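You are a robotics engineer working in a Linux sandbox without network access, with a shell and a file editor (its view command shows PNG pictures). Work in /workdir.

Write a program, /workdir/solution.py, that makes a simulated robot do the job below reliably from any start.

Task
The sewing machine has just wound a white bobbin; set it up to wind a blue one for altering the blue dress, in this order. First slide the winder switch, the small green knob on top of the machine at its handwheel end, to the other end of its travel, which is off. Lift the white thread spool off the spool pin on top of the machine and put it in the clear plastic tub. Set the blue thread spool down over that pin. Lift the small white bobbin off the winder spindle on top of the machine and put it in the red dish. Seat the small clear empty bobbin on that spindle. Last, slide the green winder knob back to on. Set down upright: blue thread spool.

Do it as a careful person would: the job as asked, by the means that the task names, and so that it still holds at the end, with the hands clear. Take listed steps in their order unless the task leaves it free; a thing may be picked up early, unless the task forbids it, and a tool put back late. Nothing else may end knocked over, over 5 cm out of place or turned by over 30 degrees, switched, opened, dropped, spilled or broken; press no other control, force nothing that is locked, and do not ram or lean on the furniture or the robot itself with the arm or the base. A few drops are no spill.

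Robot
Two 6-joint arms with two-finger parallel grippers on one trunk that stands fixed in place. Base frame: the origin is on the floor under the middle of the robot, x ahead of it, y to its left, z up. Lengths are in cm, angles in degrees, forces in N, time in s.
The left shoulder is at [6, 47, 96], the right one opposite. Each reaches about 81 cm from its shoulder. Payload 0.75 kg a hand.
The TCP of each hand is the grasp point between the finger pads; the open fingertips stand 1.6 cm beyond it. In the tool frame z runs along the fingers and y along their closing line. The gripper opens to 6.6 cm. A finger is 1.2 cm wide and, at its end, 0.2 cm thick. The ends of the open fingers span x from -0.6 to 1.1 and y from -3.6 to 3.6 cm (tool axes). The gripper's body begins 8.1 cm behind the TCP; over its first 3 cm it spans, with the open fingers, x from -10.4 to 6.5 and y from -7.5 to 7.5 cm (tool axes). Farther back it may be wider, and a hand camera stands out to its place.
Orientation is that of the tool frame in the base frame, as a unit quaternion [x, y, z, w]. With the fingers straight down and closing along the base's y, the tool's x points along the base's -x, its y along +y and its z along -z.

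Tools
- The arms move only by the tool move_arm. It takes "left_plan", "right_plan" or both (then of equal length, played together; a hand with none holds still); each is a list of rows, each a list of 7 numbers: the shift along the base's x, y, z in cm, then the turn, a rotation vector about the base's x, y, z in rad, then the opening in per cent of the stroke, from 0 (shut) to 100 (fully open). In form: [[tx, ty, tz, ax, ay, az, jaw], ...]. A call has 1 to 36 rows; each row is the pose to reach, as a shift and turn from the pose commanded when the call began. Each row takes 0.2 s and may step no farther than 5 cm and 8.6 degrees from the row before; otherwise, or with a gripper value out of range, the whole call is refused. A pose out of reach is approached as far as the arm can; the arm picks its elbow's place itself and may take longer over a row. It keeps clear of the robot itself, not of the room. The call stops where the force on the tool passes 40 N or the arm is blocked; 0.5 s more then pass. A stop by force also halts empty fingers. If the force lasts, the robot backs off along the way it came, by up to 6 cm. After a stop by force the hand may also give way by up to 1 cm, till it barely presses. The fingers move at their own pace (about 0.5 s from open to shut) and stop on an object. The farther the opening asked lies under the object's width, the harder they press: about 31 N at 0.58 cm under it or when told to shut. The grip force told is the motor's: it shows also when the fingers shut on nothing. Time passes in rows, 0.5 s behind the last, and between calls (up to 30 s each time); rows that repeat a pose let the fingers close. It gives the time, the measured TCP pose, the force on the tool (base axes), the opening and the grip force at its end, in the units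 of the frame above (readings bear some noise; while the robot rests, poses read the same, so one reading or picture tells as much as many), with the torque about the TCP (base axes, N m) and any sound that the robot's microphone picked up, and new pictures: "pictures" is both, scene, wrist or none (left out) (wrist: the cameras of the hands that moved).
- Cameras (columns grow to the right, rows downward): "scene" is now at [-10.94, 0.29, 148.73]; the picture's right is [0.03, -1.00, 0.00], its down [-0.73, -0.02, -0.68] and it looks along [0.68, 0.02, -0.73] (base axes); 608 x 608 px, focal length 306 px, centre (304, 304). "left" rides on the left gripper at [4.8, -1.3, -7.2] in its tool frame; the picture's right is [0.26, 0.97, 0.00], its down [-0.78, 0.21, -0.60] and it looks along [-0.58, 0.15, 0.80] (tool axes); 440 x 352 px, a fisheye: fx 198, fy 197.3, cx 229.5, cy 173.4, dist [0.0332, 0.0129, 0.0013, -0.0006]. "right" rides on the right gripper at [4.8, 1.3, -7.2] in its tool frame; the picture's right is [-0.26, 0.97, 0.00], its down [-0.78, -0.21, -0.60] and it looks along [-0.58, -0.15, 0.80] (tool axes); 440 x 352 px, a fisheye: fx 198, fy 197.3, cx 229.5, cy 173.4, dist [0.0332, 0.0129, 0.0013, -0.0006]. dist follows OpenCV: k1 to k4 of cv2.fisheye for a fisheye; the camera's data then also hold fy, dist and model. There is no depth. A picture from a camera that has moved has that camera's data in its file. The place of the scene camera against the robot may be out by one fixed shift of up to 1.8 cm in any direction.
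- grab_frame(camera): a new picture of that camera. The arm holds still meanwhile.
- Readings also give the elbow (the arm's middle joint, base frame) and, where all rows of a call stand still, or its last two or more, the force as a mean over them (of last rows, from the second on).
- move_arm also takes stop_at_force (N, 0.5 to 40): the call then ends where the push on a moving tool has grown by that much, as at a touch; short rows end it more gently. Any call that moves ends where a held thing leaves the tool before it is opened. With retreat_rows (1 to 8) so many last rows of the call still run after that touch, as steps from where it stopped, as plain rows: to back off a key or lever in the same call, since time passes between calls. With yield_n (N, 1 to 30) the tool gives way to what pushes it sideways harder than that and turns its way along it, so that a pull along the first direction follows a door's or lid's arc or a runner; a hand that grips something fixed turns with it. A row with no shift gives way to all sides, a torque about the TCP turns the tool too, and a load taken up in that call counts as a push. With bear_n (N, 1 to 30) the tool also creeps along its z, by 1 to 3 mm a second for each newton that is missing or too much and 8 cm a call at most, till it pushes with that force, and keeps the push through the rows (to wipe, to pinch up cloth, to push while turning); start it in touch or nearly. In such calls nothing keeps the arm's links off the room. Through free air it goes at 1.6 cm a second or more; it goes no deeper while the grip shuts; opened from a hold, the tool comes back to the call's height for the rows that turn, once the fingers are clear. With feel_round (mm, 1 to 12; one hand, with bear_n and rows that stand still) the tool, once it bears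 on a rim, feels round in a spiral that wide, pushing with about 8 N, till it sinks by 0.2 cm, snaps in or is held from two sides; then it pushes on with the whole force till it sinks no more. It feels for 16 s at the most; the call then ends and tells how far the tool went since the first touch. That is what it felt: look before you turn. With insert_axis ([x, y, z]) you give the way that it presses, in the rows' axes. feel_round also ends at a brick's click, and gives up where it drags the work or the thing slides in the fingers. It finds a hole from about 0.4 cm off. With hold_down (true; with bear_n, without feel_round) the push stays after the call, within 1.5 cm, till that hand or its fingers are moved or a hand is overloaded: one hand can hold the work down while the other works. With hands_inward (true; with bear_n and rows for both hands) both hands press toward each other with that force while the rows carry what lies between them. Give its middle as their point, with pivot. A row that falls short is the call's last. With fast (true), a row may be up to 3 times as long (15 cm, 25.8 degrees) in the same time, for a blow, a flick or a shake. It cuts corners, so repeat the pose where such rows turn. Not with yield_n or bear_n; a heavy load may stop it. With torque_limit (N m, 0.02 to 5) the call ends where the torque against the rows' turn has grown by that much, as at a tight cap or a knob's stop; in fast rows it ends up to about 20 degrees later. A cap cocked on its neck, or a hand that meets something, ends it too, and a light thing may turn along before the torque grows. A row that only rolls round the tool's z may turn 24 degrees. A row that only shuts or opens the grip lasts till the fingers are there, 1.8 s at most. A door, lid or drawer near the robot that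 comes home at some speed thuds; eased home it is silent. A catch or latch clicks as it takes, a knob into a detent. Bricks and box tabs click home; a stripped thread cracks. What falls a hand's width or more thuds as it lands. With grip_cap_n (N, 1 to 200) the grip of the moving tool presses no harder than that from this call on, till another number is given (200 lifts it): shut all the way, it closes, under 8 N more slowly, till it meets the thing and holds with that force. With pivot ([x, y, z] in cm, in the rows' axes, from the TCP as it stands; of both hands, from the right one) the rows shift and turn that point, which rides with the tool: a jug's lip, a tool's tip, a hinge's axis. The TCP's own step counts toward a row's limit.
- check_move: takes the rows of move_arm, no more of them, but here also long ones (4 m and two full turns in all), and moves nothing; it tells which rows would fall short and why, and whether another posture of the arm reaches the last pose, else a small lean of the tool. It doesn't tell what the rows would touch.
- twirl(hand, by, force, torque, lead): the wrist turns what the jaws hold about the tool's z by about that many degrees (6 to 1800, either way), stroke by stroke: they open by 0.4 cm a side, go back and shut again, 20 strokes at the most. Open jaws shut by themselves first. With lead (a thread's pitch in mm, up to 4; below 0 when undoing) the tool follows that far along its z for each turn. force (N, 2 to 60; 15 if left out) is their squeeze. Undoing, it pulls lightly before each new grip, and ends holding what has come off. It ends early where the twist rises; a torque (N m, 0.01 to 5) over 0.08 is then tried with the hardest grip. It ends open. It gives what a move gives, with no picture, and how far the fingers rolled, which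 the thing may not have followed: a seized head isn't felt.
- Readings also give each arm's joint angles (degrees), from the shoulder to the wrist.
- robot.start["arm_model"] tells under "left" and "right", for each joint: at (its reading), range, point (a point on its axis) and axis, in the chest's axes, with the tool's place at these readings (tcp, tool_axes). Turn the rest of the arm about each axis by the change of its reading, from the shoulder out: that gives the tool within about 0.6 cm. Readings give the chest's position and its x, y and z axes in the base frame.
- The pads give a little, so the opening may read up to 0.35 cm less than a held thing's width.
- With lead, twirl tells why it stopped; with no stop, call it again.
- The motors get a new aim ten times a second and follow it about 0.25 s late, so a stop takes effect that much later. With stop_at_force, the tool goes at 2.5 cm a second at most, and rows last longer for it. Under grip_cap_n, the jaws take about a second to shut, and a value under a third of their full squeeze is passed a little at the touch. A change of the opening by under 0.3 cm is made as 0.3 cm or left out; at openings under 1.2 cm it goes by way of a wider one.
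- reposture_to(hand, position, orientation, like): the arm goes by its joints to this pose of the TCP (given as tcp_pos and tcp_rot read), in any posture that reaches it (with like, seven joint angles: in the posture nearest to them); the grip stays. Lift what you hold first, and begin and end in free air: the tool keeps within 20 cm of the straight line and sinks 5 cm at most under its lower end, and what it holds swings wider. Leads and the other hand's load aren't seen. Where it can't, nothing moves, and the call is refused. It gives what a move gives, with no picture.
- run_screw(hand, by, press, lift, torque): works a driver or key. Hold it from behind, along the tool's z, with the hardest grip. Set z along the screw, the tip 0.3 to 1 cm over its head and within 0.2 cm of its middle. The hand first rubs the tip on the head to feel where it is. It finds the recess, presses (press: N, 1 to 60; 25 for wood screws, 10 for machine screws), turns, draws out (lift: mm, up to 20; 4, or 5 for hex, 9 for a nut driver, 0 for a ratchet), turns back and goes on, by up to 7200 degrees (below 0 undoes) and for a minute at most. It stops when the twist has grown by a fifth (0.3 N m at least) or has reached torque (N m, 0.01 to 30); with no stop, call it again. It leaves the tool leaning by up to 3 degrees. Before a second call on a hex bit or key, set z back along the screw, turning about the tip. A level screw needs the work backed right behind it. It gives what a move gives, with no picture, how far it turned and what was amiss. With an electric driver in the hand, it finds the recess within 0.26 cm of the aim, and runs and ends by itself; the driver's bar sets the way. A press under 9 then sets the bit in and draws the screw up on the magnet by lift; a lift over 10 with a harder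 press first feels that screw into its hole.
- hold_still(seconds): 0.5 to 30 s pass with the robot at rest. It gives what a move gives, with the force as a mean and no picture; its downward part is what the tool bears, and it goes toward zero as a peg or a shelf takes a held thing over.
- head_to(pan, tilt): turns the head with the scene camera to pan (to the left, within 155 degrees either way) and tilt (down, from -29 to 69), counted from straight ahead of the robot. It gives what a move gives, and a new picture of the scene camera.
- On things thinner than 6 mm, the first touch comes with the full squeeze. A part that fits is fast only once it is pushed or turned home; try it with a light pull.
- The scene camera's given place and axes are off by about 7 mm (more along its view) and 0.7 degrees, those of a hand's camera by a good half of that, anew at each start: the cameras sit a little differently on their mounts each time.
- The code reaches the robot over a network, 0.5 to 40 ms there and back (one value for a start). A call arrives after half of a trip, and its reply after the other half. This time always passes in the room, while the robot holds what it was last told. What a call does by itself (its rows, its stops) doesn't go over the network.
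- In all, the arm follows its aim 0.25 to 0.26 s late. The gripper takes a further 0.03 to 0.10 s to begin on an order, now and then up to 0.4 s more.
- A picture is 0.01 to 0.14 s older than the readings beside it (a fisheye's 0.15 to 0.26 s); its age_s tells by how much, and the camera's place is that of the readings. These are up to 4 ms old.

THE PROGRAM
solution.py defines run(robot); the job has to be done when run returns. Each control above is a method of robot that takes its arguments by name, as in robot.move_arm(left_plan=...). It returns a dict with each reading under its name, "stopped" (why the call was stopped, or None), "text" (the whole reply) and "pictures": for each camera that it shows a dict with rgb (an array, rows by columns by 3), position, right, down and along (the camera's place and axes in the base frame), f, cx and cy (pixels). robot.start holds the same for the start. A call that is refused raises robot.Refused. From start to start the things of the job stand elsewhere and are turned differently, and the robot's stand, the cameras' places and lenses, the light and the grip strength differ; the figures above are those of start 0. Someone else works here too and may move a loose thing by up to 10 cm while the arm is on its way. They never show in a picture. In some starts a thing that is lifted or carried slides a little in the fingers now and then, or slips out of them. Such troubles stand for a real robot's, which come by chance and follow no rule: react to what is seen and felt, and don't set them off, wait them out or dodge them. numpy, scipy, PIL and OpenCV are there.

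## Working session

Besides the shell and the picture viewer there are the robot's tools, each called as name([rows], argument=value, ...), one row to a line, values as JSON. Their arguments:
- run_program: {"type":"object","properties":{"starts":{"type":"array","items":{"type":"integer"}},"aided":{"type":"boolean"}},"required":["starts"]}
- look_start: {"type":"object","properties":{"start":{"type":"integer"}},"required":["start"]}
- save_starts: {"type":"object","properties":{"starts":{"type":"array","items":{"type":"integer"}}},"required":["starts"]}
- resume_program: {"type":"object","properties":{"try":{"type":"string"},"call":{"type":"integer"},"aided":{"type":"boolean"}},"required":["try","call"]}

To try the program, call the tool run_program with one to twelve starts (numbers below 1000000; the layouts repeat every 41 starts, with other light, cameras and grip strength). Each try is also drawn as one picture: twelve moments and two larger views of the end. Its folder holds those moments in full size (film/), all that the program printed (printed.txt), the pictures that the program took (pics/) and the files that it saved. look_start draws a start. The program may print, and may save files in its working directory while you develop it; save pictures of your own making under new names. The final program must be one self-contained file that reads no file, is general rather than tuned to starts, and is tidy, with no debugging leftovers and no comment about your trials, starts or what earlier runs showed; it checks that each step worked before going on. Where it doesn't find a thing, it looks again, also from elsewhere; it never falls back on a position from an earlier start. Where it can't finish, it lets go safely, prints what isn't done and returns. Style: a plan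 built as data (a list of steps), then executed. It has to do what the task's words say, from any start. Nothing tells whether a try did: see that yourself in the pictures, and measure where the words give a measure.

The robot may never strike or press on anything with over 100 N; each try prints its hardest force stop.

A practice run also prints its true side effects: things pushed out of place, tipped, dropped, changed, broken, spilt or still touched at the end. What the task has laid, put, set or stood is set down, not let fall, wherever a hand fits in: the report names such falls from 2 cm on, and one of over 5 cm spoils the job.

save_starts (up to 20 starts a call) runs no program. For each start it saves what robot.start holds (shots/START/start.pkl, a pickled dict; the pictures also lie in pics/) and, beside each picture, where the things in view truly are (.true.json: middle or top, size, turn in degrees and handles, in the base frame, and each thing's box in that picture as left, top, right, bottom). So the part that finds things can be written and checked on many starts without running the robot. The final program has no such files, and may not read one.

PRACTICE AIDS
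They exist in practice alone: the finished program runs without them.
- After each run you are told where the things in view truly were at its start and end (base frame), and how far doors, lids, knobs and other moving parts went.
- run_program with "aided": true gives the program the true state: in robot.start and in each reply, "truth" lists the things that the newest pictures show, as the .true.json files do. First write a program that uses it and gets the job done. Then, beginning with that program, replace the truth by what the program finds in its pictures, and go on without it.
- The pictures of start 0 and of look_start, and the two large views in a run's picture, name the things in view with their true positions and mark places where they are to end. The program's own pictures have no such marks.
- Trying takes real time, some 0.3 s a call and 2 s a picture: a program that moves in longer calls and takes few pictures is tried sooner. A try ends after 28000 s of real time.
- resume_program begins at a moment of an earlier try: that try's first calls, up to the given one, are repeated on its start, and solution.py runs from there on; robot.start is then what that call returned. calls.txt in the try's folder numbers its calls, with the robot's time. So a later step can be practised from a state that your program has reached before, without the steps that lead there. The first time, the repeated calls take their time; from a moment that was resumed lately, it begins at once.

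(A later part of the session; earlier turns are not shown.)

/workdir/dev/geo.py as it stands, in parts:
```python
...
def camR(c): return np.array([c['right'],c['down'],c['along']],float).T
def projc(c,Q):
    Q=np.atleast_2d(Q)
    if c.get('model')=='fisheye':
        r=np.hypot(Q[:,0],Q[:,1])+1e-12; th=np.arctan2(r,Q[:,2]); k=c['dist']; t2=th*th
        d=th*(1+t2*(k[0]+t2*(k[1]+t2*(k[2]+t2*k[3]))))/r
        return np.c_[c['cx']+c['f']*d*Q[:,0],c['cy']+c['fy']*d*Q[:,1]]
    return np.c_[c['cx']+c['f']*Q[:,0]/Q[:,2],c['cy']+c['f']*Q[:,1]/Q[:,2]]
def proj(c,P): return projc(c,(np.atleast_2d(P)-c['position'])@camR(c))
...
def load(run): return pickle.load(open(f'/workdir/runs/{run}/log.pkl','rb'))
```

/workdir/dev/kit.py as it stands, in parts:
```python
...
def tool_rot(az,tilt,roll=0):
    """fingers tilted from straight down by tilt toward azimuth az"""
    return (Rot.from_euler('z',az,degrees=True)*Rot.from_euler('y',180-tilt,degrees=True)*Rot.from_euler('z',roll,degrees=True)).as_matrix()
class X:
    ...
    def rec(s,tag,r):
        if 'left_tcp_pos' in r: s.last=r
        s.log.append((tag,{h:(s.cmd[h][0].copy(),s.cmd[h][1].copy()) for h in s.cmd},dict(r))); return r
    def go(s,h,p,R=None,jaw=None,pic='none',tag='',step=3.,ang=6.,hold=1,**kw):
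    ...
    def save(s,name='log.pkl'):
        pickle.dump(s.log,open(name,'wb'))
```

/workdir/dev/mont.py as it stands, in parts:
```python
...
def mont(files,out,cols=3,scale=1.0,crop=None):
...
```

View /tmp/m.png

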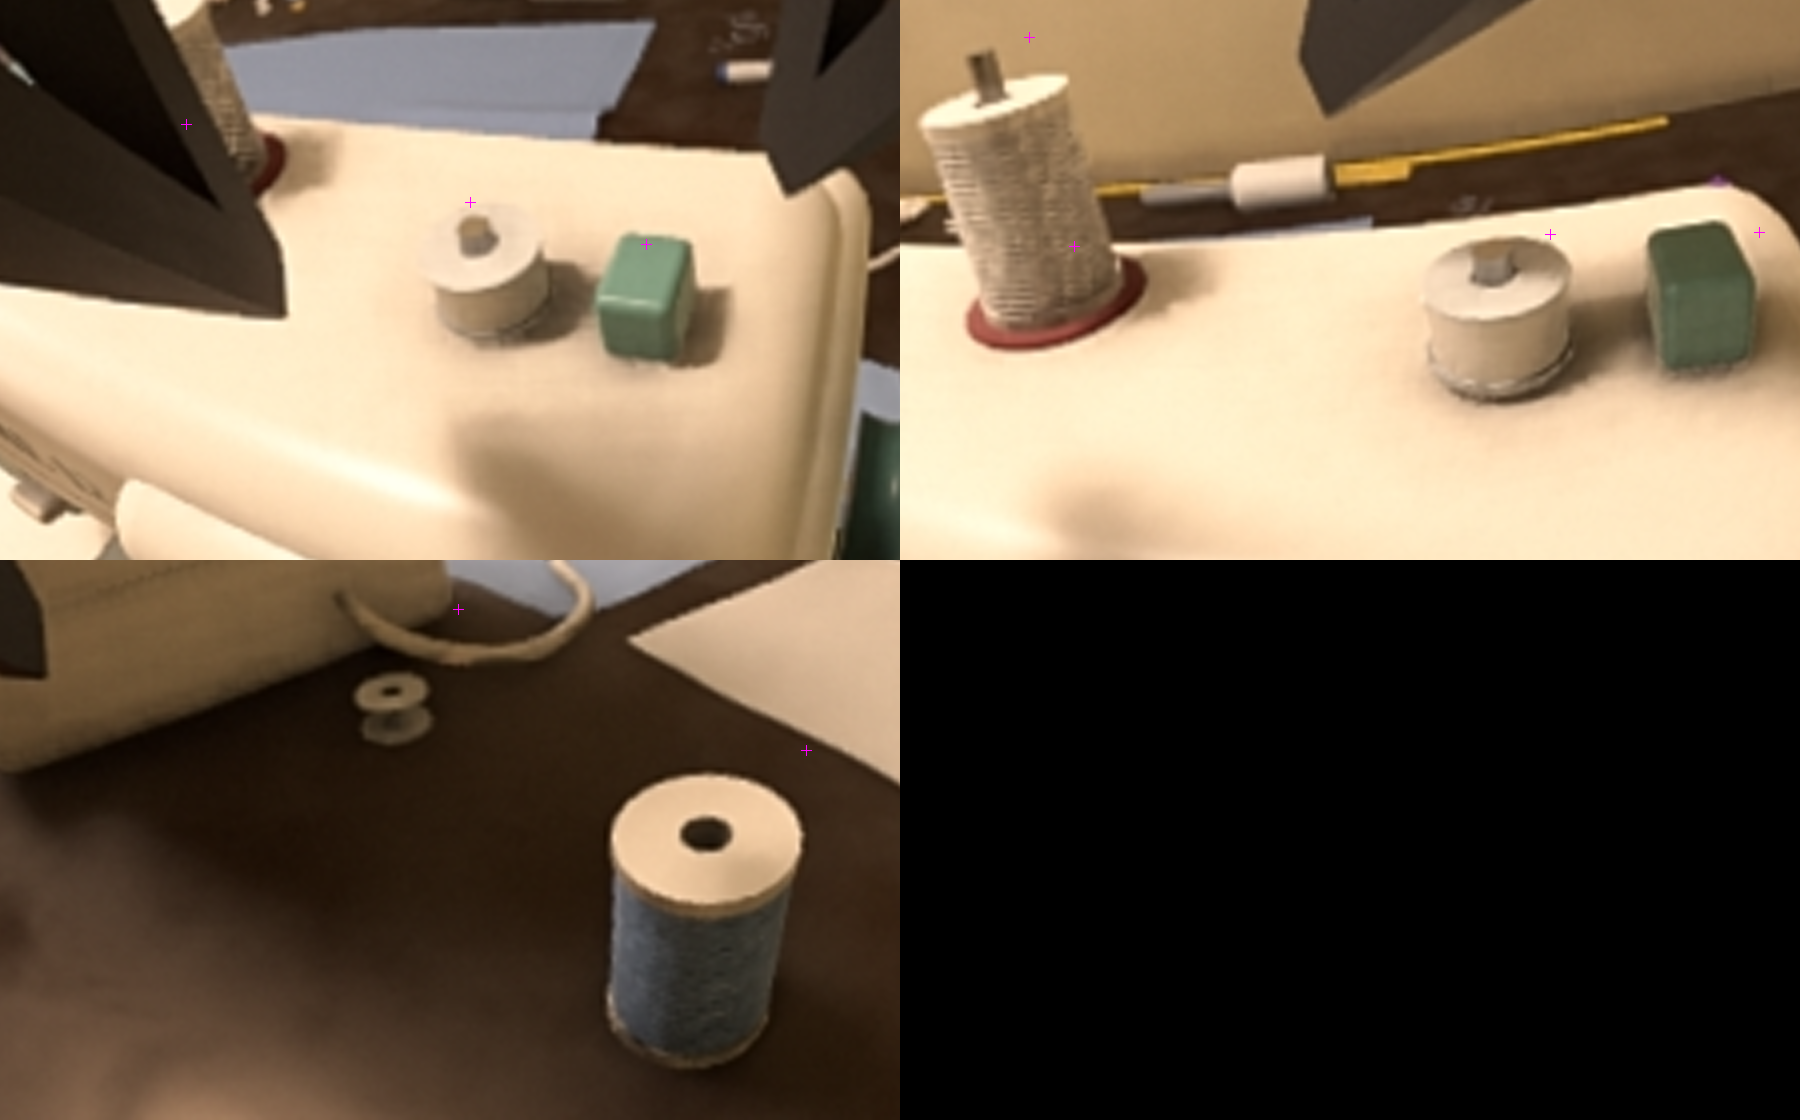

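```bash
cd /workdir; cat > dev/e2.py <<'EOF'
def run(robot):
    x=X(robot)
    T=robot.start['truth']
    w=[t for t in T if t['name']=='bobbin winder'][0]['top']
    o=np.array([w[0]-51,w[1]+14.5,0])
    h='right'
    def g(p,az,t,tag,pic='wrist',**k): return x.go(h,np.array(p)+o,tool_rot(az,t),pic=pic,tag=tag,**k)
    try:
        for j in (70,45,30,15,0,100):
            x.go(h,x.cmd[h][0],jaw=j,pic='wrist',tag=f'jaw{j}',hold=4)
        g([40,-28,116],30,15,'a')
        g([46,-19,114],35,25,'b',pic='both')
        g([50.5,-15,108.5],35,25,'c')
        g([50,-18,110],80,25,'c2')
        g([46,-22,112],60,20,'c3')
        g([47,-12,114],40,50,'e')
        g([50,-9,111],40,50,'f')
        g([52.5,-6.5,113.5],40,48,'f2')
        g([45,-2,114],45,45,'f3')
        g([40,-12,114],20,25,'f4')
        g([44,-26,112],60,40,'g')
        g([50,-32,112],90,20,'g2')
        g([44,-36,104],60,10,'h')
        g([46,-36,95],60,30,'i')
        g([50,-33,88],90,35,'j')
        g([44,-34,88],45,35,'j2')
        g([38,-30,95],30,35,'j3')
        g([35,-15,108],20,45,'j4')
        x.go(h,[30,-40,116],tool_rot(10,5),tag='home')
        h='left'
        g([40,25,116],-30,15,'la')
        g([44,14,115],-45,30,'lb')
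        g([46,5,113],-45,45,'lc',pic='both')
        g([49,0,110],-45,45,'ld')
        g([42,30,110],-70,30,'le')
        g([40,35,98],-60,35,'lf')
        x.go(h,[30,30,120],tool_rot(-20,10),tag='lg',pic='wrist')
        x.go(h,[28,14,122],tool_rot(-80,45),tag='lh')
        h='right'
        x.go(h,[28,-8,120],tool_rot(0,0),tag='see1')
        x.rec('see1',robot.grab_frame(camera='left'))
        x.rec('see1s',robot.grab_frame(camera='scene'))
        x.go(h,[28,-8,118],tool_rot(90,0),tag='see2')
        x.rec('see2',robot.grab_frame(camera='left'))
        x.rec('see2s',robot.grab_frame(camera='scene'))
    finally:
        x.save()
EOF
cat dev/kit.py dev/e2.py > solution.py
```

```text
(no output)
```

run_program(starts=[16,2,4], aided=true)

```text
start 16: the program ran to its end; ended at 69 s after 39 calls; force stops 0; side effects: none; picture: runs/004_start16/film.png
truly, at the start (base frame, cm): winder switch middle [41.0, -17.2, 104.9], slid to 1.4 (shut 0.0, open 1.4); thread spool middle [43.0, -6.0, 106.4], turned -90.0 degrees; notions tub middle [40.0, 54.6, 78.5], turned 3.0 degrees; thread spool middle [42.6, -25.4, 78.1], turned -90.0 degrees; spool pin top [43.0, -6.0, 104.3], turned -90.0 degrees; wound bobbin middle [41.0, -14.5, 105.0], turned -90.0 degrees; pin dish middle [32.5, -40.3, 77.5], turned 5.0 degrees; empty bobbin middle [37.2, -24.2, 76.6], turned -52.0 degrees; bobbin winder top [41.0, -14.5, 104.4], turned -90.0 degrees; handwheel middle [41.5, -22.1, 98.8], turned to -0.0 degrees (shut 0.0, open 360.0); stitch pattern dial middle [33.8, -14.3, 98.1], turned to 0.0 degrees (shut 0.0, open 90.0); power switch middle [38.0, -21.1, 86.4], slid to -0.0 (shut 0.0, open 1.4); stitch length dial middle [33.8, -14.3,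 90.5], turned to 0.0 degrees (shut 0.0, open 180.0); start button middle [36.3, 9.8, 93.1], slid to -0.0 (shut 0.0, open 0.2)
truly, at the end (base frame, cm): winder switch middle [41.0, -17.2, 104.9], slid to 1.4 (shut 0.0, open 1.4); thread spool middle [43.0, -6.0, 106.4], turned -90.0 degrees; notions tub middle [40.0, 54.6, 78.5], turned 3.0 degrees; thread spool middle [42.6, -25.4, 78.1], turned -90.0 degrees; spool pin top [43.0, -6.0, 104.3], turned -90.0 degrees; wound bobbin middle [41.0, -14.5, 105.0], turned -90.0 degrees; pin dish middle [32.5, -40.3, 77.5], turned 5.0 degrees; empty bobbin middle [37.2, -24.2, 76.6], turned -52.0 degrees; bobbin winder top [41.0, -14.5, 104.4], turned -90.0 degrees; winder spindle middle [41.0, -14.5, 104.8], turned to -0.0 degrees (shut 0.0, open 360.0); stitch pattern dial middle [33.8, -14.3, 98.1], turned to 0.0 degrees (shut 0.0, open 90.0); reverse lever middle [34.9, -6.1, 96.9], slid to -0.0 (shut 0.0, open 1.2); handwheel middle [41.5, -22.1, 98.8], turned to -0.0 degrees (shut 0.0, open 360.0); stitch length dial middle [33.8, -14.3, 90.5], turned to 0.0 degrees (shut 0.0, open 180.0); presser foot lever middle [38.4, 2.8, 93.8], turned to 19.9 degrees (shut 0.0, open 20.0); start button middle [36.3, 9.8, 93.1], slid to -0.0 (shut 0.0, open 0.2)
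truly, parts that move: winder switch slides from 0 (shut) to 14 (open) mm: 14 at the start, 14 to 14 on the way, 14 at the end; handwheel turns from 0 (shut) to 360 (open) degrees: -0 at the start, -0 to -0 on the way, -0 at the end; stitch pattern dial turns from 0 (shut) to 90 (open) degrees: 0 at the start, 0 to 0 on the way, 0 at the end; power switch slides from 0 (shut) to 14 (open) mm: -0 at the start, -0 to -0 on the way, -0 at the end; stitch length dial turns from 0 (shut) to 180 (open) degrees: 0 at the start, 0 to 0 on the way, 0 at the end; start button slides from 0 (shut) to 2 (open) mm: -0 at the start, -0 to -0 on the way, -0 at the end; winder spindle turns from 0 (shut) to 360 (open) degrees: -0 at the start, -0 to -0 on the way, -0 at the end; reverse lever slides from 0 (shut) to 12 (open) mm: -0 at the start, -0 to -0 on the way, -0 at the end
w 0.0 None
jaw100 t 10.5 err [-0.01 -0.01  0.02] [0. 0. 0.] F [0.4, 0.2, -1.5] w 6.59 None
a t 12.7 err [-0.25 -0.19 -0.09] [-0.1  0.2 -0.1] F [-7.3, -8.3, -8.4] w 6.59 None
b t 14.2 err [-0.27 -0.28 -0.27] [-0.3  0.4 -0.4] F [-8.3, -9.7, -8.2] w 6.59 None
c t 15.6 err [-0.38 -0.24 -0.44] [-0.4  0.4 -0. ] F [-11.1, -10.1, -6.1] w 6.59 None
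c2 t 17.9 err [-0.23 -0.05 -0.29] [ 0.   0.5 -0.2] F [-13.9, -7.3, -8.6] w 6.59 None
c3 t 19.4 err [ 0.47  0.23 -1.04] [-0.2  1.   0.3] F [14.2, 8.1, 5.6] w 6.59 None
e t 21.4 err [ 0.11  0.18 -0.47] [-0.5  0.2 -0.2] F [5.5, 3.9, 6.8] w 6.59 None
f t 22.5 err [-0.34 -0.18 -0.5 ] [-0.6  0.3  0.2] F [-9.4, -11.3, -4.9] w 6.59 None
f2 t 23.7 err [-0.22  0.03 -0.46] [-0.  -0.3  0.3] F [-11.3, -12.3, -8.1] w 6.59 None
f3 t 25.0 err [ 0.08 -0.3  -0.68] [-0.1  0.  -0.1] F [-6.8, -14.6, -8.7] w 6.59 None
f4 t 27.0 err [ 0.29  0.42 -1.6 ] [-2.1  0.3  0.3] F [4.1, 6.0, -4.1] w 6.59 None
g t 29.3 err [ 0.38  0.13 -0.52] [-0.   0.9 -0.2] F [10.7, 7.1, 5.0] w 6.59 None
g2 t 31.3 err [-0.31  0.04  0.01] [0.5 0.8 0.1] F [-14.1, -1.7, -10.6] w 6.59 None
h t 33.2 err [ 0.19  0.04 -0.42] [0.2 1.3 0.1] F [14.2, 3.3, 4.3] w 6.59 None
i t 34.8 err [-0.17  0.14  0.28] [ 0.4 -0.2  0.4] F [2.4, 1.5, 5.6] w 6.59 None
j t 36.8 err [-0.44 -0.28 -0.1 ] [ 0.3  0.5 -0.3] F [-13.2, -0.4, 1.6] w 6.59 None
j2 t 39.1 err [-0.14  0.03 -0.48] [0.2 1.  0.2] F [12.8, 1.2, -5.2] w 6.59 None
j3 t 40.7 err [-0.44 -0.39 -0.77] [-0.6  0.6  0. ] F [4.3, -0.7, -10.9] w 6.59 None
j4 t 42.8 err [-0.14 -0.36 -0.42] [-0.3  0.1  0.2] F [0.0, -11.2, -6.2] w 6.59 None
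home t 45.3 err [-0.11 -0.09 -0.07] [ 0.1 -0.4  0.1] F [-8.8, -0.8, -11.8] w 6.59 None
la t 47.7 err [-0.35  0.28 -0.19] [ 0.   0.1 -0. ] F [-6.1, 7.2, -7.7] w 6.59 None
lb t 49.2 err [-0.25  0.17 -0.42] [0.4 0.3 0.3] F [-8.0, 10.5, -8.3] w 6.59 None
lc t 50.8 err [-0.19 -0.04  0.14] [-0.2 -0.2  0.1] F [2.7, -0.8, 8.2] w 6.59 None
ld t 52.1 err [-0.36  0.28 -0.64] [ 0.5  0.3 -0.1] F [-9.4, 15.3, -5.7] w 6.59 None
le t 55.1 err [ 0.2  -0.23 -0.43] [-0.1  0.7  0.1] F [11.2, -6.7, 5.3] w 6.59 None
lf t 56.8 err [-0.29 -0.02 -0.13] [-0.3  1.  -0.4] F [12.1, -2.4, 1.9] w 6.59 None
lg t 59.2 err [-0.04  0.1  -0.2 ] [ 0.1 -0.4 -0.1] F [-7.7, 7.1, -14.2] w 6.59 None
lh t 62.3 err [-0.13  0.15  0.24] [-0.5  0.2  0. ] F [-1.5, 1.3, 5.4] w 6.59 None
see1 t 64.9 err [ 0.35 -4.58 -0.7 ] [-0.2 -1.3  1.5] F [-11.5, -19.8, -20.8] w 6.59 None
see2 t 68.8 err [ 0.46 -4.   -1.85] [-0.2  1.5  1.1] F [5.2, 9.4, 4.1] w 6.59 None

start 2: the program ran to its end; ended at 69 s after 39 calls; force stops 0; side effects: none; picture: runs/004_start2/film.png
truly, at the start (base frame, cm): winder switch middle [46.0, -22.2, 104.9], slid to 1.4 (shut 0.0, open 1.4); thread spool middle [48.0, -11.0, 106.4], turned -90.0 degrees; notions tub middle [45.1, 53.1, 78.5], turned -112.0 degrees; thread spool middle [37.1, -32.9, 78.1], turned 61.0 degrees; spool pin top [48.0, -11.0, 104.3], turned -90.0 degrees; wound bobbin middle [46.0, -19.5, 105.0], turned -90.0 degrees; pin dish middle [40.2, -45.6, 77.5], turned 62.0 degrees; empty bobbin middle [42.2, -35.4, 76.6], turned 42.0 degrees; bobbin winder top [46.0, -19.5, 104.4], turned -90.0 degrees; handwheel middle [46.5, -27.1, 98.8], turned to -0.0 degrees (shut 0.0, open 360.0); stitch pattern dial middle [38.8, -19.3, 98.1], turned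 to 0.0 degrees (shut 0.0, open 90.0); power switch middle [43.0, -26.1, 86.4], slid to -0.0 (shut 0.0, open 1.4); stitch length dial middle [38.8, -19.3, 90.5], turned to 0.0 degrees (shut 0.0, open 180.0); reverse lever middle [39.9, -11.1, 96.9], slid to -0.0 (shut 0.0, open 1.2)
truly, at the end (base frame, cm): winder switch middle [46.0, -22.2, 104.9], slid to 1.4 (shut 0.0, open 1.4); thread spool middle [48.0, -11.0, 106.4], turned -90.0 degrees; notions tub middle [45.1, 53.1, 78.5], turned -112.0 degrees; thread spool middle [37.1, -32.9, 78.1], turned 61.0 degrees; spool pin top [48.0, -11.0, 104.3], turned -90.0 degrees; wound bobbin middle [46.0, -19.5, 105.0], turned -90.0 degrees; pin dish middle [40.2, -45.6, 77.5], turned 62.0 degrees; empty bobbin middle [42.2, -35.4, 76.6], turned 42.0 degrees; bobbin winder top [46.0, -19.5, 104.4], turned -90.0 degrees; stitch pattern dial middle [38.8, -19.3, 98.1], turned to 0.0 degrees (shut 0.0, open 90.0); winder spindle middle [46.0, -19.5, 104.8], turned to -0.0 degrees (shut 0.0, open 360.0); reverse lever middle [39.9, -11.1, 96.9], slid to -0.0 (shut 0.0, open 1.2); presser foot lever middle [43.4, -2.2, 93.8], turned to 19.9 degrees (shut 0.0, open 20.0); stitch length dial middle [38.8, -19.3, 90.5], turned to 0.0 degrees (shut 0.0, open 180.0); handwheel middle [46.5, -27.1, 98.8], turned to -0.0 degrees (shut 0.0, open 360.0); start button middle [41.3, 4.8, 93.1], slid to -0.0 (shut 0.0, open 0.2)
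truly, parts that move: winder switch slides from 0 (shut) to 14 (open) mm: 14 at the start, 14 to 14 on the way, 14 at the end; handwheel turns from 0 (shut) to 360 (open) degrees: -0 at the start, -0 to -0 on the way, -0 at the end; stitch pattern dial turns from 0 (shut) to 90 (open) degrees: 0 at the start, 0 to 0 on the way, 0 at the end; power switch slides from 0 (shut) to 14 (open) mm: -0 at the start, -0 to -0 on the way, -0 at the end; stitch length dial turns from 0 (shut) to 180 (open) degrees: 0 at the start, 0 to 0 on the way, 0 at the end; reverse lever slides from 0 (shut) to 12 (open) mm: -0 at the start, -0 to -0 on the way, -0 at the end; winder spindle turns from 0 (shut) to 360 (open) degrees: -0 at the start, -0 to -0 on the way, -0 at the end; presser foot lever turns from 0 (shut) to 20 (open) degrees: 19.9 at the start, 19.9 to 19.9 on the way, 19.9 at the end
. 0. 0.] F [-3.9, -0.3, -4.6] w 0.0 None
jaw100 t 10.4 err [-0.02  0.    0.02] [0. 0. 0.] F [-1.0, 0.5, -1.1] w 6.6 None
a t 12.5 err [-0.37 -0.22 -0.21] [-0.1  0.3 -0.4] F [-9.1, -4.1, -8.9] w 6.6 None
b t 14.1 err [-0.33 -0.2  -0.43] [-0.4  0.4 -0. ] F [-10.0, -7.8, -8.0] w 6.6 None
c t 15.4 err [-0.28 -0.16 -0.46] [-0.3  0.5  0. ] F [-11.5, -9.4, -5.8] w 6.6 None
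c2 t 17.8 err [-0.14 -0.01 -0.39] [ 0.4  0.6 -0.1] F [-15.5, -5.0, -9.4] w 6.6 None
c3 t 19.3 err [ 0.57  0.22 -1.1 ] [-0.2  1.3  0.1] F [14.3, 6.4, 6.6] w 6.6 None
e t 21.2 err [ 0.32  0.23 -1.16] [-1.   1.2 -0.1] F [10.8, 8.6, 6.3] w 6.6 None
f t 22.3 err [-0.18 -0.22 -0.6 ] [-0.6  0.5 -0.1] F [-9.4, -10.7, -4.9] w 6.6 None
f2 t 23.5 err [-0.07 -0.21 -0.54] [-0.2  0.1 -0.1] F [-12.7, -10.9, -8.9] w 6.6 None
f3 t 24.8 err [ 0.4   0.39 -1.76] [-0.9  0.8 -0.2] F [11.2, 12.2, 4.3] w 6.6 None
f4 t 26.7 err [ 0.2   0.6  -1.08] [-1.2  0.6  0.5] F [9.1, 12.8, 5.9] w 6.6 None
g t 29.1 err [ 0.3   0.05 -0.19] [ 0.3  0.3 -0.2] F [7.6, 2.7, 5.9] w 6.6 None
g2 t 31.0 err [-0.21  0.09 -0.31] [ 0.6  0.9 -0.2] F [-15.5, 0.2, -10.7] w 6.6 None
h t 32.9 err [ 0.14 -0.01 -0.71] [0.5 1.5 0.1] F [15.3, -0.1, 5.1] w 6.6 None
i t 34.5 err [-0.17  0.06  0.28] [ 0.4 -0.1  0.1] F [-0.8, 1.1, 4.7] w 6.6 None
j t 36.4 err [-0.53 -0.16 -0.12] [ 0.5  0.8 -0.2] F [-13.8, 1.1, 0.8] w 6.6 None
j2 t 38.7 err [-0.32 -0.06 -0.46] [0.2 1.  0.5] F [12.9, -1.0, -3.5] w 6.6 None
j3 t 40.5 err [-0.06 -0.13 -0.34] [ 0.1  0.2 -0.1] F [11.1, 2.5, -3.3] w 6.6 None
j4 t 42.6 err [-0.28 -0.23 -0.3 ] [-0.5  0.  -0. ] F [-2.1, -10.0, -6.6] w 6.6 None
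home t 44.9 err [-0.2  -0.11 -0.09] [-0.1 -0.7 -0. ] F [-8.4, -2.4, -11.1] w 6.6 None
la t 47.6 err [-0.06  0.18 -0.33] [0.5 0.3 0.3] F [-10.3, 10.3, -11.7] w 6.6 None
lb t 49.3 err [ 0.03  0.25 -0.59] [0.6 0.3 0.5] F [-8.0, 7.6, -4.2] w 6.6 None
lc t 50.8 err [-0.01  0.37 -0.53] [0.3 0.3 0. ] F [-6.3, 10.2, -2.9] w 6.6 None
ld t 52.1 err [ 0.06  0.15 -0.89] [ 0.4  0.4 -0.1] F [-15.1, 24.4, -11.4] w 6.6 None
le t 55.1 err [ 0.1  -0.19 -0.74] [0.1 1.  0.2] F [12.7, -6.6, 6.1] w 6.6 None
lf t 56.8 err [-0.17 -0.09 -0.48] [ 0.1  0.9 -0.2] F [13.3, -2.7, 1.9] w 6.6 None
lg t 59.1 err [-0.29  0.12 -0.15] [-0.2  0.1 -0.2] F [-7.7, 7.4, -14.7] w 6.6 None
lh t 62.2 err [0.09 0.12 0.21] [-0.3 -0.1  0.4] F [1.8, -0.9, 8.2] w 6.6 None
see1 t 64.8 err [ 0.35 -4.28 -0.93] [-0.5 -1.3  1.5] F [-11.2, -18.0, -17.8] w 6.6 None
see2 t 68.5 err [ 0.49 -3.64 -1.85] [-0.7  1.5  1. ] F [12.9, 22.2, 16.3] w 6.6 None

start 4: the program ran to its end; ended at 69 s after 39 calls; force stops 0; side effects: none; picture: runs/004_start4/film.png
truly, at the start (base frame, cm): winder switch middle [51.0, -17.2, 104.9], slid to 1.4 (shut 0.0, open 1.4); thread spool middle [53.0, -6.0, 106.4], turned -90.0 degrees; notions tub middle [39.2, 59.2, 78.5], turned -4.0 degrees; thread spool middle [56.6, -39.6, 78.1], turned -73.0 degrees; spool pin top [53.0, -6.0, 104.3], turned -90.0 degrees; wound bobbin middle [51.0, -14.5, 105.0], turned -90.0 degrees; pin dish middle [42.7, -39.4, 77.5], turned -48.0 degrees; empty bobbin middle [55.1, -34.6, 76.6], turned 174.0 degrees; bobbin winder top [51.0, -14.5, 104.4], turned -90.0 degrees; handwheel middle [51.5, -22.1, 98.8], turned to -0.0 degrees (shut 0.0, open 360.0); stitch pattern dial middle [43.8, -14.3, 98.1], turned to 0.0 degrees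 (shut 0.0, open 90.0); stitch length dial middle [43.8, -14.3, 90.5], turned to 0.0 degrees (shut 0.0, open 180.0)
truly, at the end (base frame, cm): winder switch middle [51.0, -17.2, 104.9], slid to 1.4 (shut 0.0, open 1.4); thread spool middle [53.0, -6.0, 106.4], turned -90.0 degrees; notions tub middle [39.2, 59.2, 78.5], turned -4.0 degrees; thread spool middle [56.6, -39.6, 78.1], turned -73.0 degrees; spool pin top [53.0, -6.0, 104.3], turned -90.0 degrees; wound bobbin middle [51.0, -14.5, 105.0], turned -90.0 degrees; pin dish middle [42.7, -39.4, 77.5], turned -48.0 degrees; empty bobbin middle [55.1, -34.6, 76.6], turned 174.0 degrees; bobbin winder top [51.0, -14.5, 104.4], turned -90.0 degrees; stitch pattern dial middle [43.8, -14.3, 98.1], turned to 0.0 degrees (shut 0.0, open 90.0); winder spindle middle [51.0, -14.5, 104.8], turned to -0.0 degrees (shut 0.0, open 360.0); reverse lever middle [44.9, -6.1, 96.9], slid to -0.0 (shut 0.0, open 1.2); stitch length dial middle [43.8, -14.3, 90.5], turned to 0.0 degrees (shut 0.0, open 180.0); handwheel middle [51.5, -22.1, 98.8], turned to -0.0 degrees (shut 0.0, open 360.0); presser foot lever middle [48.4, 2.8, 93.8], turned to 19.9 degrees (shut 0.0, open 20.0); start button middle [46.3, 9.8, 93.1], slid to -0.0 (shut 0.0, open 0.2)
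truly, parts that move: winder switch slides from 0 (shut) to 14 (open) mm: 14 at the start, 14 to 14 on the way, 14 at the end; handwheel turns from 0 (shut) to 360 (open) degrees: -0 at the start, -0 to -0 on the way, -0 at the end; stitch pattern dial turns from 0 (shut) to 90 (open) degrees: 0 at the start, 0 to 0 on the way, 0 at the end; stitch length dial turns from 0 (shut) to 180 (open) degrees: 0 at the start, 0 to 0 on the way, 0 at the end; power switch slides from 0 (shut) to 14 (open) mm: -0 at the start, -0 to -0 on the way, -0 at the end; winder spindle turns from 0 (shut) to 360 (open) degrees: -0 at the start, -0 to -0 on the way, -0 at the end; reverse lever slides from 0 (shut) to 12 (open) mm: -0 at the start, -0 to -0 on the way, -0 at the end; presser foot lever turns from 0 (shut) to 20 (open) degrees: 19.9 at the start, 19.9 to 19.9 on the way, 19.9 at the end
ne
jaw100 t 10.6 err [ 0.01 -0.01 -0.01] [ 0.  -0.   0.1] F [-1.2, 1.0, -1.3] w 6.58 None
a t 13.0 err [-0.36 -0.07 -0.28] [-0.3  0.3  0. ] F [-11.4, -7.7, -10.8] w 6.58 None
b t 14.5 err [-0.38 -0.18 -0.36] [-0.4  0.5  0. ] F [-13.6, -10.9, -9.8] w 6.58 None
c t 15.9 err [-0.21 -0.27 -0.59] [-0.6  0.6 -0. ] F [-15.3, -12.6, -7.2] w 6.58 None
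c2 t 18.2 err [-0.15 -0.06 -0.43] [ 0.2  0.5 -0.1] F [-11.2, -4.8, -4.5] w 6.58 None
c3 t 19.8 err [ 0.55  0.22 -1.69] [-0.4  1.7  0.2] F [19.5, 9.6, 8.1] w 6.58 None
e t 21.7 err [ 0.34  0.29 -2.  ] [-1.3  1.4 -0.1] F [15.1, 11.2, 6.1] w 6.58 None
f t 22.8 err [-0.19 -0.29 -0.79] [-0.6  0.5 -0.1] F [-12.7, -11.6, -4.8] w 6.58 None
f2 t 23.9 err [-0.15 -0.11 -0.65] [-0.4  0.  -0.1] F [-15.3, -15.4, -10.4] w 6.58 None
f3 t 25.3 err [ 0.61  0.53 -2.64] [-1.8  1.2 -0.2] F [12.3, 14.4, 2.4] w 6.58 None
f4 t 27.2 err [ 0.21  0.67 -1.75] [-1.4  0.7  0.6] F [14.2, 17.6, 8.6] w 6.58 None
g t 29.6 err [ 0.41  0.08 -1.19] [-0.   1.1 -0.1] F [16.2, 5.9, 4.0] w 6.58 None
g2 t 31.5 err [-0.21 -0.03 -0.24] [ 0.6  0.6 -0.3] F [-20.7, -2.6, -12.1] w 6.58 None
h t 33.5 err [-0.01 -0.02 -1.21] [0.1 1.7 0.2] F [17.5, 2.3, 3.8] w 6.58 None
i t 35.0 err [-0.22  0.06  0.1 ] [ 0.2 -0.3  0.3] F [0.7, 1.4, 6.6] w 6.58 None
j t 36.9 err [-0.39 -0.16 -0.2 ] [ 0.3  0.7 -0.4] F [-14.8, -1.2, 1.0] w 6.58 None
j2 t 39.3 err [-0.28 -0.24 -1.  ] [0.3 1.2 0.5] F [14.7, 0.0, -5.6] w 6.58 None
j3 t 40.9 err [-0.11 -0.17 -0.75] [-0.4  0.6 -0. ] F [11.4, 4.3, -4.2] w 6.58 None
j4 t 43.0 err [-0.23 -0.37 -0.38] [-0.5  0.   0.2] F [-4.5, -11.7, -6.4] w 6.58 None
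home t 45.6 err [-0.21  0.18 -0.26] [-0.3  0.1 -0. ] F [-5.3, -0.7, -8.5] w 6.58 None
la t 48.1 err [-0.27  0.19 -0.19] [0.2 0.3 0.4] F [-12.4, 8.8, -10.8] w 6.6 None
lb t 49.6 err [ 0.    0.2  -0.44] [0.3 0.6 0.4] F [-13.0, 11.5, -9.5] w 6.6 None
lc t 51.1 err [ 0.06  0.17 -0.27] [ 0.  -0.   0.1] F [0.2, 2.0, 5.1] w 6.6 None
ld t 52.5 err [ 0.1   0.23 -0.8 ] [ 0.4  0.3 -0.1] F [-16.8, 18.9, -10.1] w 6.6 None
le t 55.4 err [ 0.31 -0.15 -0.99] [-0.1  1.4  0.1] F [16.2, -5.9, 5.3] w 6.6 None
lf t 57.2 err [-0.23 -0.11 -0.76] [-0.4  1.4 -0.4] F [15.1, -2.4, 0.8] w 6.6 None
lg t 59.7 err [-0.15  0.02 -0.05] [-0.4 -0.4 -0.1] F [-7.9, 7.8, -14.3] w 6.6 None
lh t 62.8 err [0.08 0.22 0.27] [-0.3 -0.2  0.5] F [1.0, 2.0, 6.4] w 6.6 None
see1 t 65.5 err [ 0.4  -4.56 -0.67] [-0.3 -1.4  1.8] F [-12.6, -20.4, -21.7] w 6.58 None
see2 t 69.2 err [ 0.52 -3.82 -2.  ] [-0.6  1.3  1.1] F [14.6, 21.9, 15.8] w 6.58 None
```

```bash
cd /workdir; cat > /tmp/a.py <<'EOF'
import sys; sys.path.insert(0,'dev')
from geo import *; from mont import mont
L=load('004_start16')
out=[]
for tag,cmd,r in L:
    if tag in('see1','see2') and r['pictures']:
        out.append(cv2.resize(r['pictures']['left']['rgb'][::-1,::-1,::-1],None,fx=1.7,fy=1.7))
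    if tag in('see1s','see2s'):
        a=r['pictures']['scene']['rgb'][:,:,::-1]; out.append(cv2.resize(a[0:352,168:608],None,fx=1.7,fy=1.7))
out=[(255*(o/255.)**.6).astype(np.uint8) for o in out]
mont(out,'/tmp/m.png',2)
EOF
python3 /tmp/a.py
```

```text
(no output)
```

View /tmp/m.png

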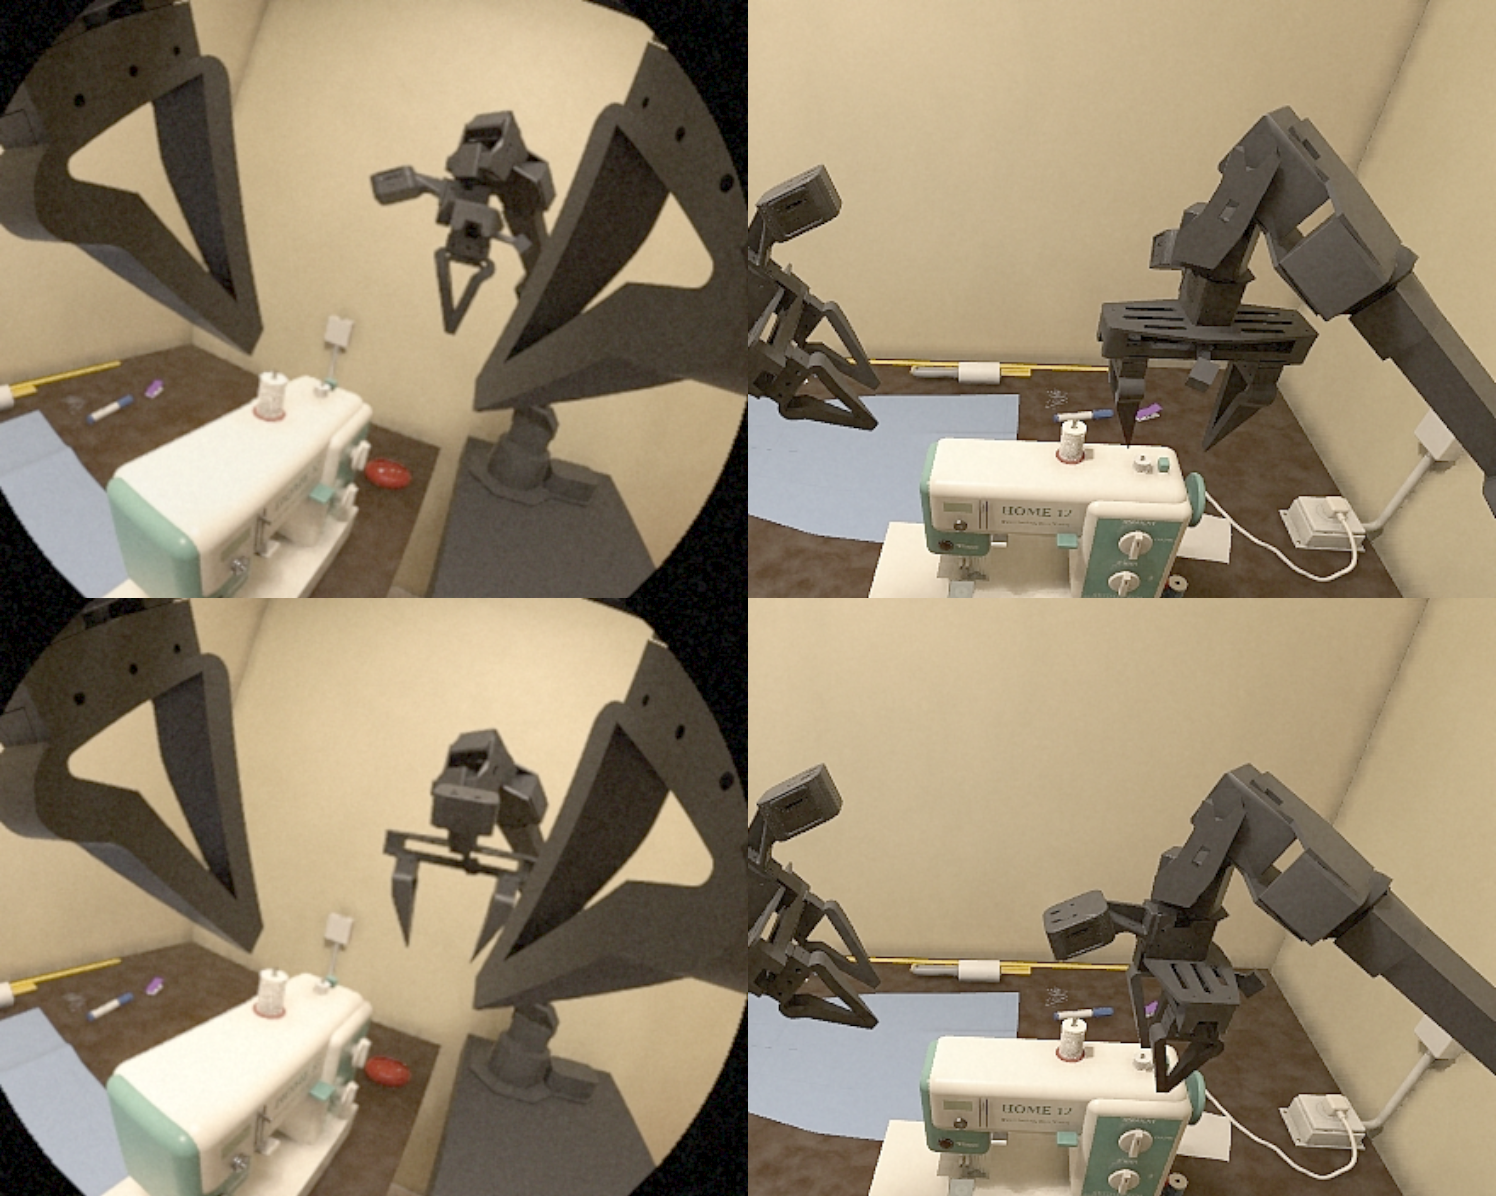

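```bash
cd /workdir; cat > dev/eng.py <<'EOF'
import numpy as np, cv2
from scipy.spatial import ConvexHull
from scipy.spatial.transform import Rotation as Rot
from geo import *

class Part:
    def __init__(s,name,colour,pts):
        s.name,s.colour=name,colour
        s.pts=np.asarray(pts,float)
        h=ConvexHull(s.pts)
        eq=h.equations
        f,k=np.nonzero(h.neighbors>np.arange(len(eq))[:,None]); g=h.neighbors[f,k]
        sharp=(eq[f,:3]*eq[g,:3]).sum(1)<1-1e-7
        f,g,k=f[sharp],g[sharp],k[sharp]
        s.ia,s.ib=h.simplices[f,(k+1)%3],h.simplices[f,(k+2)%3]
        s.left,s.right=eq[f],eq[g]
        s.planes=eq[np.unique(np.round(eq,5),axis=0,return_index=True)[1]]
        s.mid=s.pts.mean(0); s.rad=np.linalg.norm(s.pts-s.mid,axis=1).max()
    def hit(s,eye,rays):
        out=np.full(len(rays),np.inf)
        m=s.mid-eye
        near=np.nonzero(m@m-(rays@m)**2<s.rad**2)[0]
        if len(near):
            d=rays[near]@s.planes[:,:3].T; o=s.planes[:,:3]@eye+s.planes[:,3]
            d=np.where(np.abs(d)<1e-9,1e-9,d); t=-o/d
            t0=np.where(d<0,t,-np.inf).max(1); t1=np.where(d>0,t,np.inf).min(1)
            out[near]=np.where((t0<t1)&(t0>0),t0,np.inf)
        return out
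    def outline(s,eye,step):
        e=np.append(eye,1); k=np.nonzero((s.left@e>0)!=(s.right@e>0))[0]
        if not len(k): return np.zeros((0,3)),np.zeros((0,3)),None
        a,b=s.pts[s.ia[k]]-eye,s.pts[s.ib[k]]-eye
        n=np.cross(a,b); la,lb=np.linalg.norm(a,axis=1),np.linalg.norm(b,axis=1)
        ang=np.arctan2(np.linalg.norm(n,axis=1),(a*b).sum(1))
        n/=np.linalg.norm(n,axis=1,keepdims=True)+1e-12
        n*=-np.sign(n@(s.mid-eye))[:,None]
        cum=np.r_[0,np.cumsum(ang)]; cnt=max(int(cum[-1]/step),10)
        at=(np.arange(cnt)+.5)*cum[-1]/cnt; i=np.searchsorted(cum,at)-1
        u=(at-cum[i])/ang[i]; u=u*la[i]/(u*la[i]+(1-u)*lb[i])
        return eye+a[i]+(b[i]-a[i])*u[:,None],n[i],(s.ia[k][i],s.ib[k][i],u)
def box(x,y,z,r):
    a=np.radians([0,22.5,45,67.5,90]); d=np.array([[np.cos(p)*np.cos(q),np.sin(p)*np.cos(q),np.sin(q)] for p in a for q in a[:-1]]+[[0,0,1]])
    lim=np.array([x,y,z],float); mid=lim.mean(1); half=(lim[:,1]-lim[:,0])/2
    r=np.minimum(r,half-1e-3)
    sg=np.array([[i,j,k] for i in(-1,1) for j in(-1,1) for k in(-1,1)])
    return (mid+sg[:,None]*(half-r+r*d)[None]).reshape(-1,3)
def drum(c,axis,rings,n=28):
    a=np.arange(n)*2*np.pi/n; out=[]
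    for h,r in rings:
        p=np.zeros((n,3)); p[:,axis]=h; p[:,(axis+1)%3]=r*np.cos(a); p[:,(axis+2)%3]=r*np.sin(a); out.append(p+c)
    return np.vstack(out)
def contour(parts,eye,step,px):
    """visible colour borders: points, outward normals, owner, neighbour"""
    P=[];N=[];O=[];I=[]
    for i,p in enumerate(parts):
        if p.colour in('hide',): continue
        a,n,idx=p.outline(eye,step*(.5 if p.rad<2.7 else 1))
        if len(a): P.append(a);N.append(n);O.append(np.full(len(a),i));I.append(np.c_[idx])
    P,N,O,I=map(np.concatenate,(P,N,O,I))
    d=P-eye; dist=np.linalg.norm(d,axis=1); d/=dist[:,None]
    def first(off):
        r=d+N*off; r/=np.linalg.norm(r,axis=1,keepdims=True)
        t=np.array([p.hit(eye,r) for p in parts]); w=t.argmin(0); w[np.isinf(t.min(0))]=-1
        return w
    a,b,c,e=first(-.1*px),first(.1*px),first(2*px),first(-1.5*px)
    col=np.array([p.colour for p in parts]+['none'])
    ok=(a==O)&(b!=O)&(col[b]!=col[O])&(col[b]==col[c])&(col[e]==col[O])&(col[b]!='hide')
    return P[ok],N[ok],O[ok],b[ok],I[ok]
EOF
cat > dev/model0.py <<'EOF'
from eng import *
G=dict(
 base=('cream','box',[-7.95,8.55,-6,36,0,7,.6]),
 pillar=('cream','box',[-6.3,6.0,-6.2,5.5,5,26,1.5]),
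 arm=('cream','box',[-4.6,5.6,-5.8,27.5,20,28.2,1.5]),
 head=('green','box',[-4.4,5.4,20,28,15,22,1.0]),
 cap=('green','box',[-4.6,5.6,26.5,28.8,15,28.1,1.0]),
 panel=('green','box',[-6.35,-6.2,-4.3,4.5,9,25,.05]),
 dial1=('cream','drum0',[.2,22.1,-7,-6.3,1.9,1.9]),
 dial2=('cream','drum0',[.2,14.5,-7,-6.3,1.9,1.9]),
 wheel=('green','wheel',[.5,22.8,-8.2,-6.9,3.5,.4]),
 power=('red','box',[-3.6,-2.4,-7,-6.1,9.8,11,.1]),
 lever=('green','box',[-7,-4.6,7.2,9.6,20.5,21.3,.2]),
 knob=('green','box',[-.7,.7,-3.25,-2.15,28.2,29.6,.2]),
 felt=('red','drum2',[2,8.5,28.15,28.3,1.8,1.8]),
 spool=('white','drum2',[2,8.5,28.3,32.5,1.43,1.43]),
 pin=('metal','drum2',[2,8.5,28.3,33.5,.25,.25]),
 bobbin=('hide','drum2',[0,0,28.2,29.6,1.03,1.03]),
 spindle=('metal','drum2',[0,0,28.3,30,.25,.25]),
)
def verts(kind,v):
    if kind=='box': return box(v[0:2],v[2:4],v[4:6],v[6])
    if kind=='drum0': return drum([0,v[0],v[1]],0,[(v[2],v[4]),(v[3],v[5])])
    if kind=='drum2': return drum([v[0],v[1],0],2,[(v[2],v[4]),(v[3],v[5])])
    if kind=='wheel': return drum([v[0],0,v[1]],1,[(v[2],v[4]-v[5]),(v[2]+.3*v[5],v[4]-.3*v[5]),(v[2]+v[5],v[4]),(v[3]-v[5],v[4]),(v[3]-.3*v[5],v[4]-.3*v[5]),(v[3],v[4]-v[5])])
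def build(G): return [Part(k,c,verts(kind,v)) for k,(c,kind,v) in G.items()]
def mframe(T):
    w=[t for t in T if t['name']=='bobbin winder'][0]
    return np.array([w['top'][0],w['top'][1],76.]),Rot.from_euler('z',w['yaw']+90,degrees=True).as_matrix()
def incam(c,o,Rm): return Rm.T@camR(c),Rm.T@(c['position']-o)
def draw(c,R,t,parts,sc=3,extra=None):
    im=cv2.resize(np.ascontiguousarray(c['rgb'][:,:,::-1]),None,fx=sc,fy=sc,interpolation=cv2.INTER_CUBIC)
    P,N,O,B,_=contour(parts,t,2/c['f'],1/c['f'])
    for u in projc(c,(P-t)@R): cv2.circle(im,tuple(int(v) for v in (u+.5)*sc),1,(255,0,255),-1)
    return im
EOF
cat > /tmp/a.py <<'EOF'
import sys; sys.path.insert(0,'dev')
from model0 import *; from mont import mont
import json,time
parts=build(G)
out=[]
for s in (16,22,8,15):
    d=pickle.load(open(f'shots/{s}/start.pkl','rb')); T=json.load(open(f'shots/{s}/pics/000_scene.true.json'))['things']
    c=d['pictures']['scene']; o,Rm=mframe(T); R,t=incam(c,o,Rm)
    # shift by boxes
    e=[np.array([(x['box'][0]+x['box'][2])/2,(x['box'][1]+x['box'][3])/2])-proj(c,x['centre'])[0] for x in T if 'box' in x and x['name'] in('winder switch','wound bobbin','stitch pattern dial','stitch length dial')]
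    e=np.mean(e,0)-.5; print(e); c=dict(c); c['cx']+=e[0]; c['cy']+=e[1]
    t0=time.time();im=draw(c,R,t,parts,4);print(time.time()-t0)
    u=projc(c,(np.array([[0,13,14]])-t)@R)[0].astype(int)*4
    out.append(im[u[1]-330:u[1]+290,u[0]-430:u[0]+400])
mont(out,'/tmp/m.png',2)
EOF
python3 /tmp/a.py
```

```text
[ 2.48099532 -9.07165356]
0.16794562339782715
[-8.87390154 -2.61128684]
0.12246227264404297
[ 2.25145888 -4.72186387]
0.12097907066345215
[-1.0326427  -4.28247329]
0.09619283676147461
```

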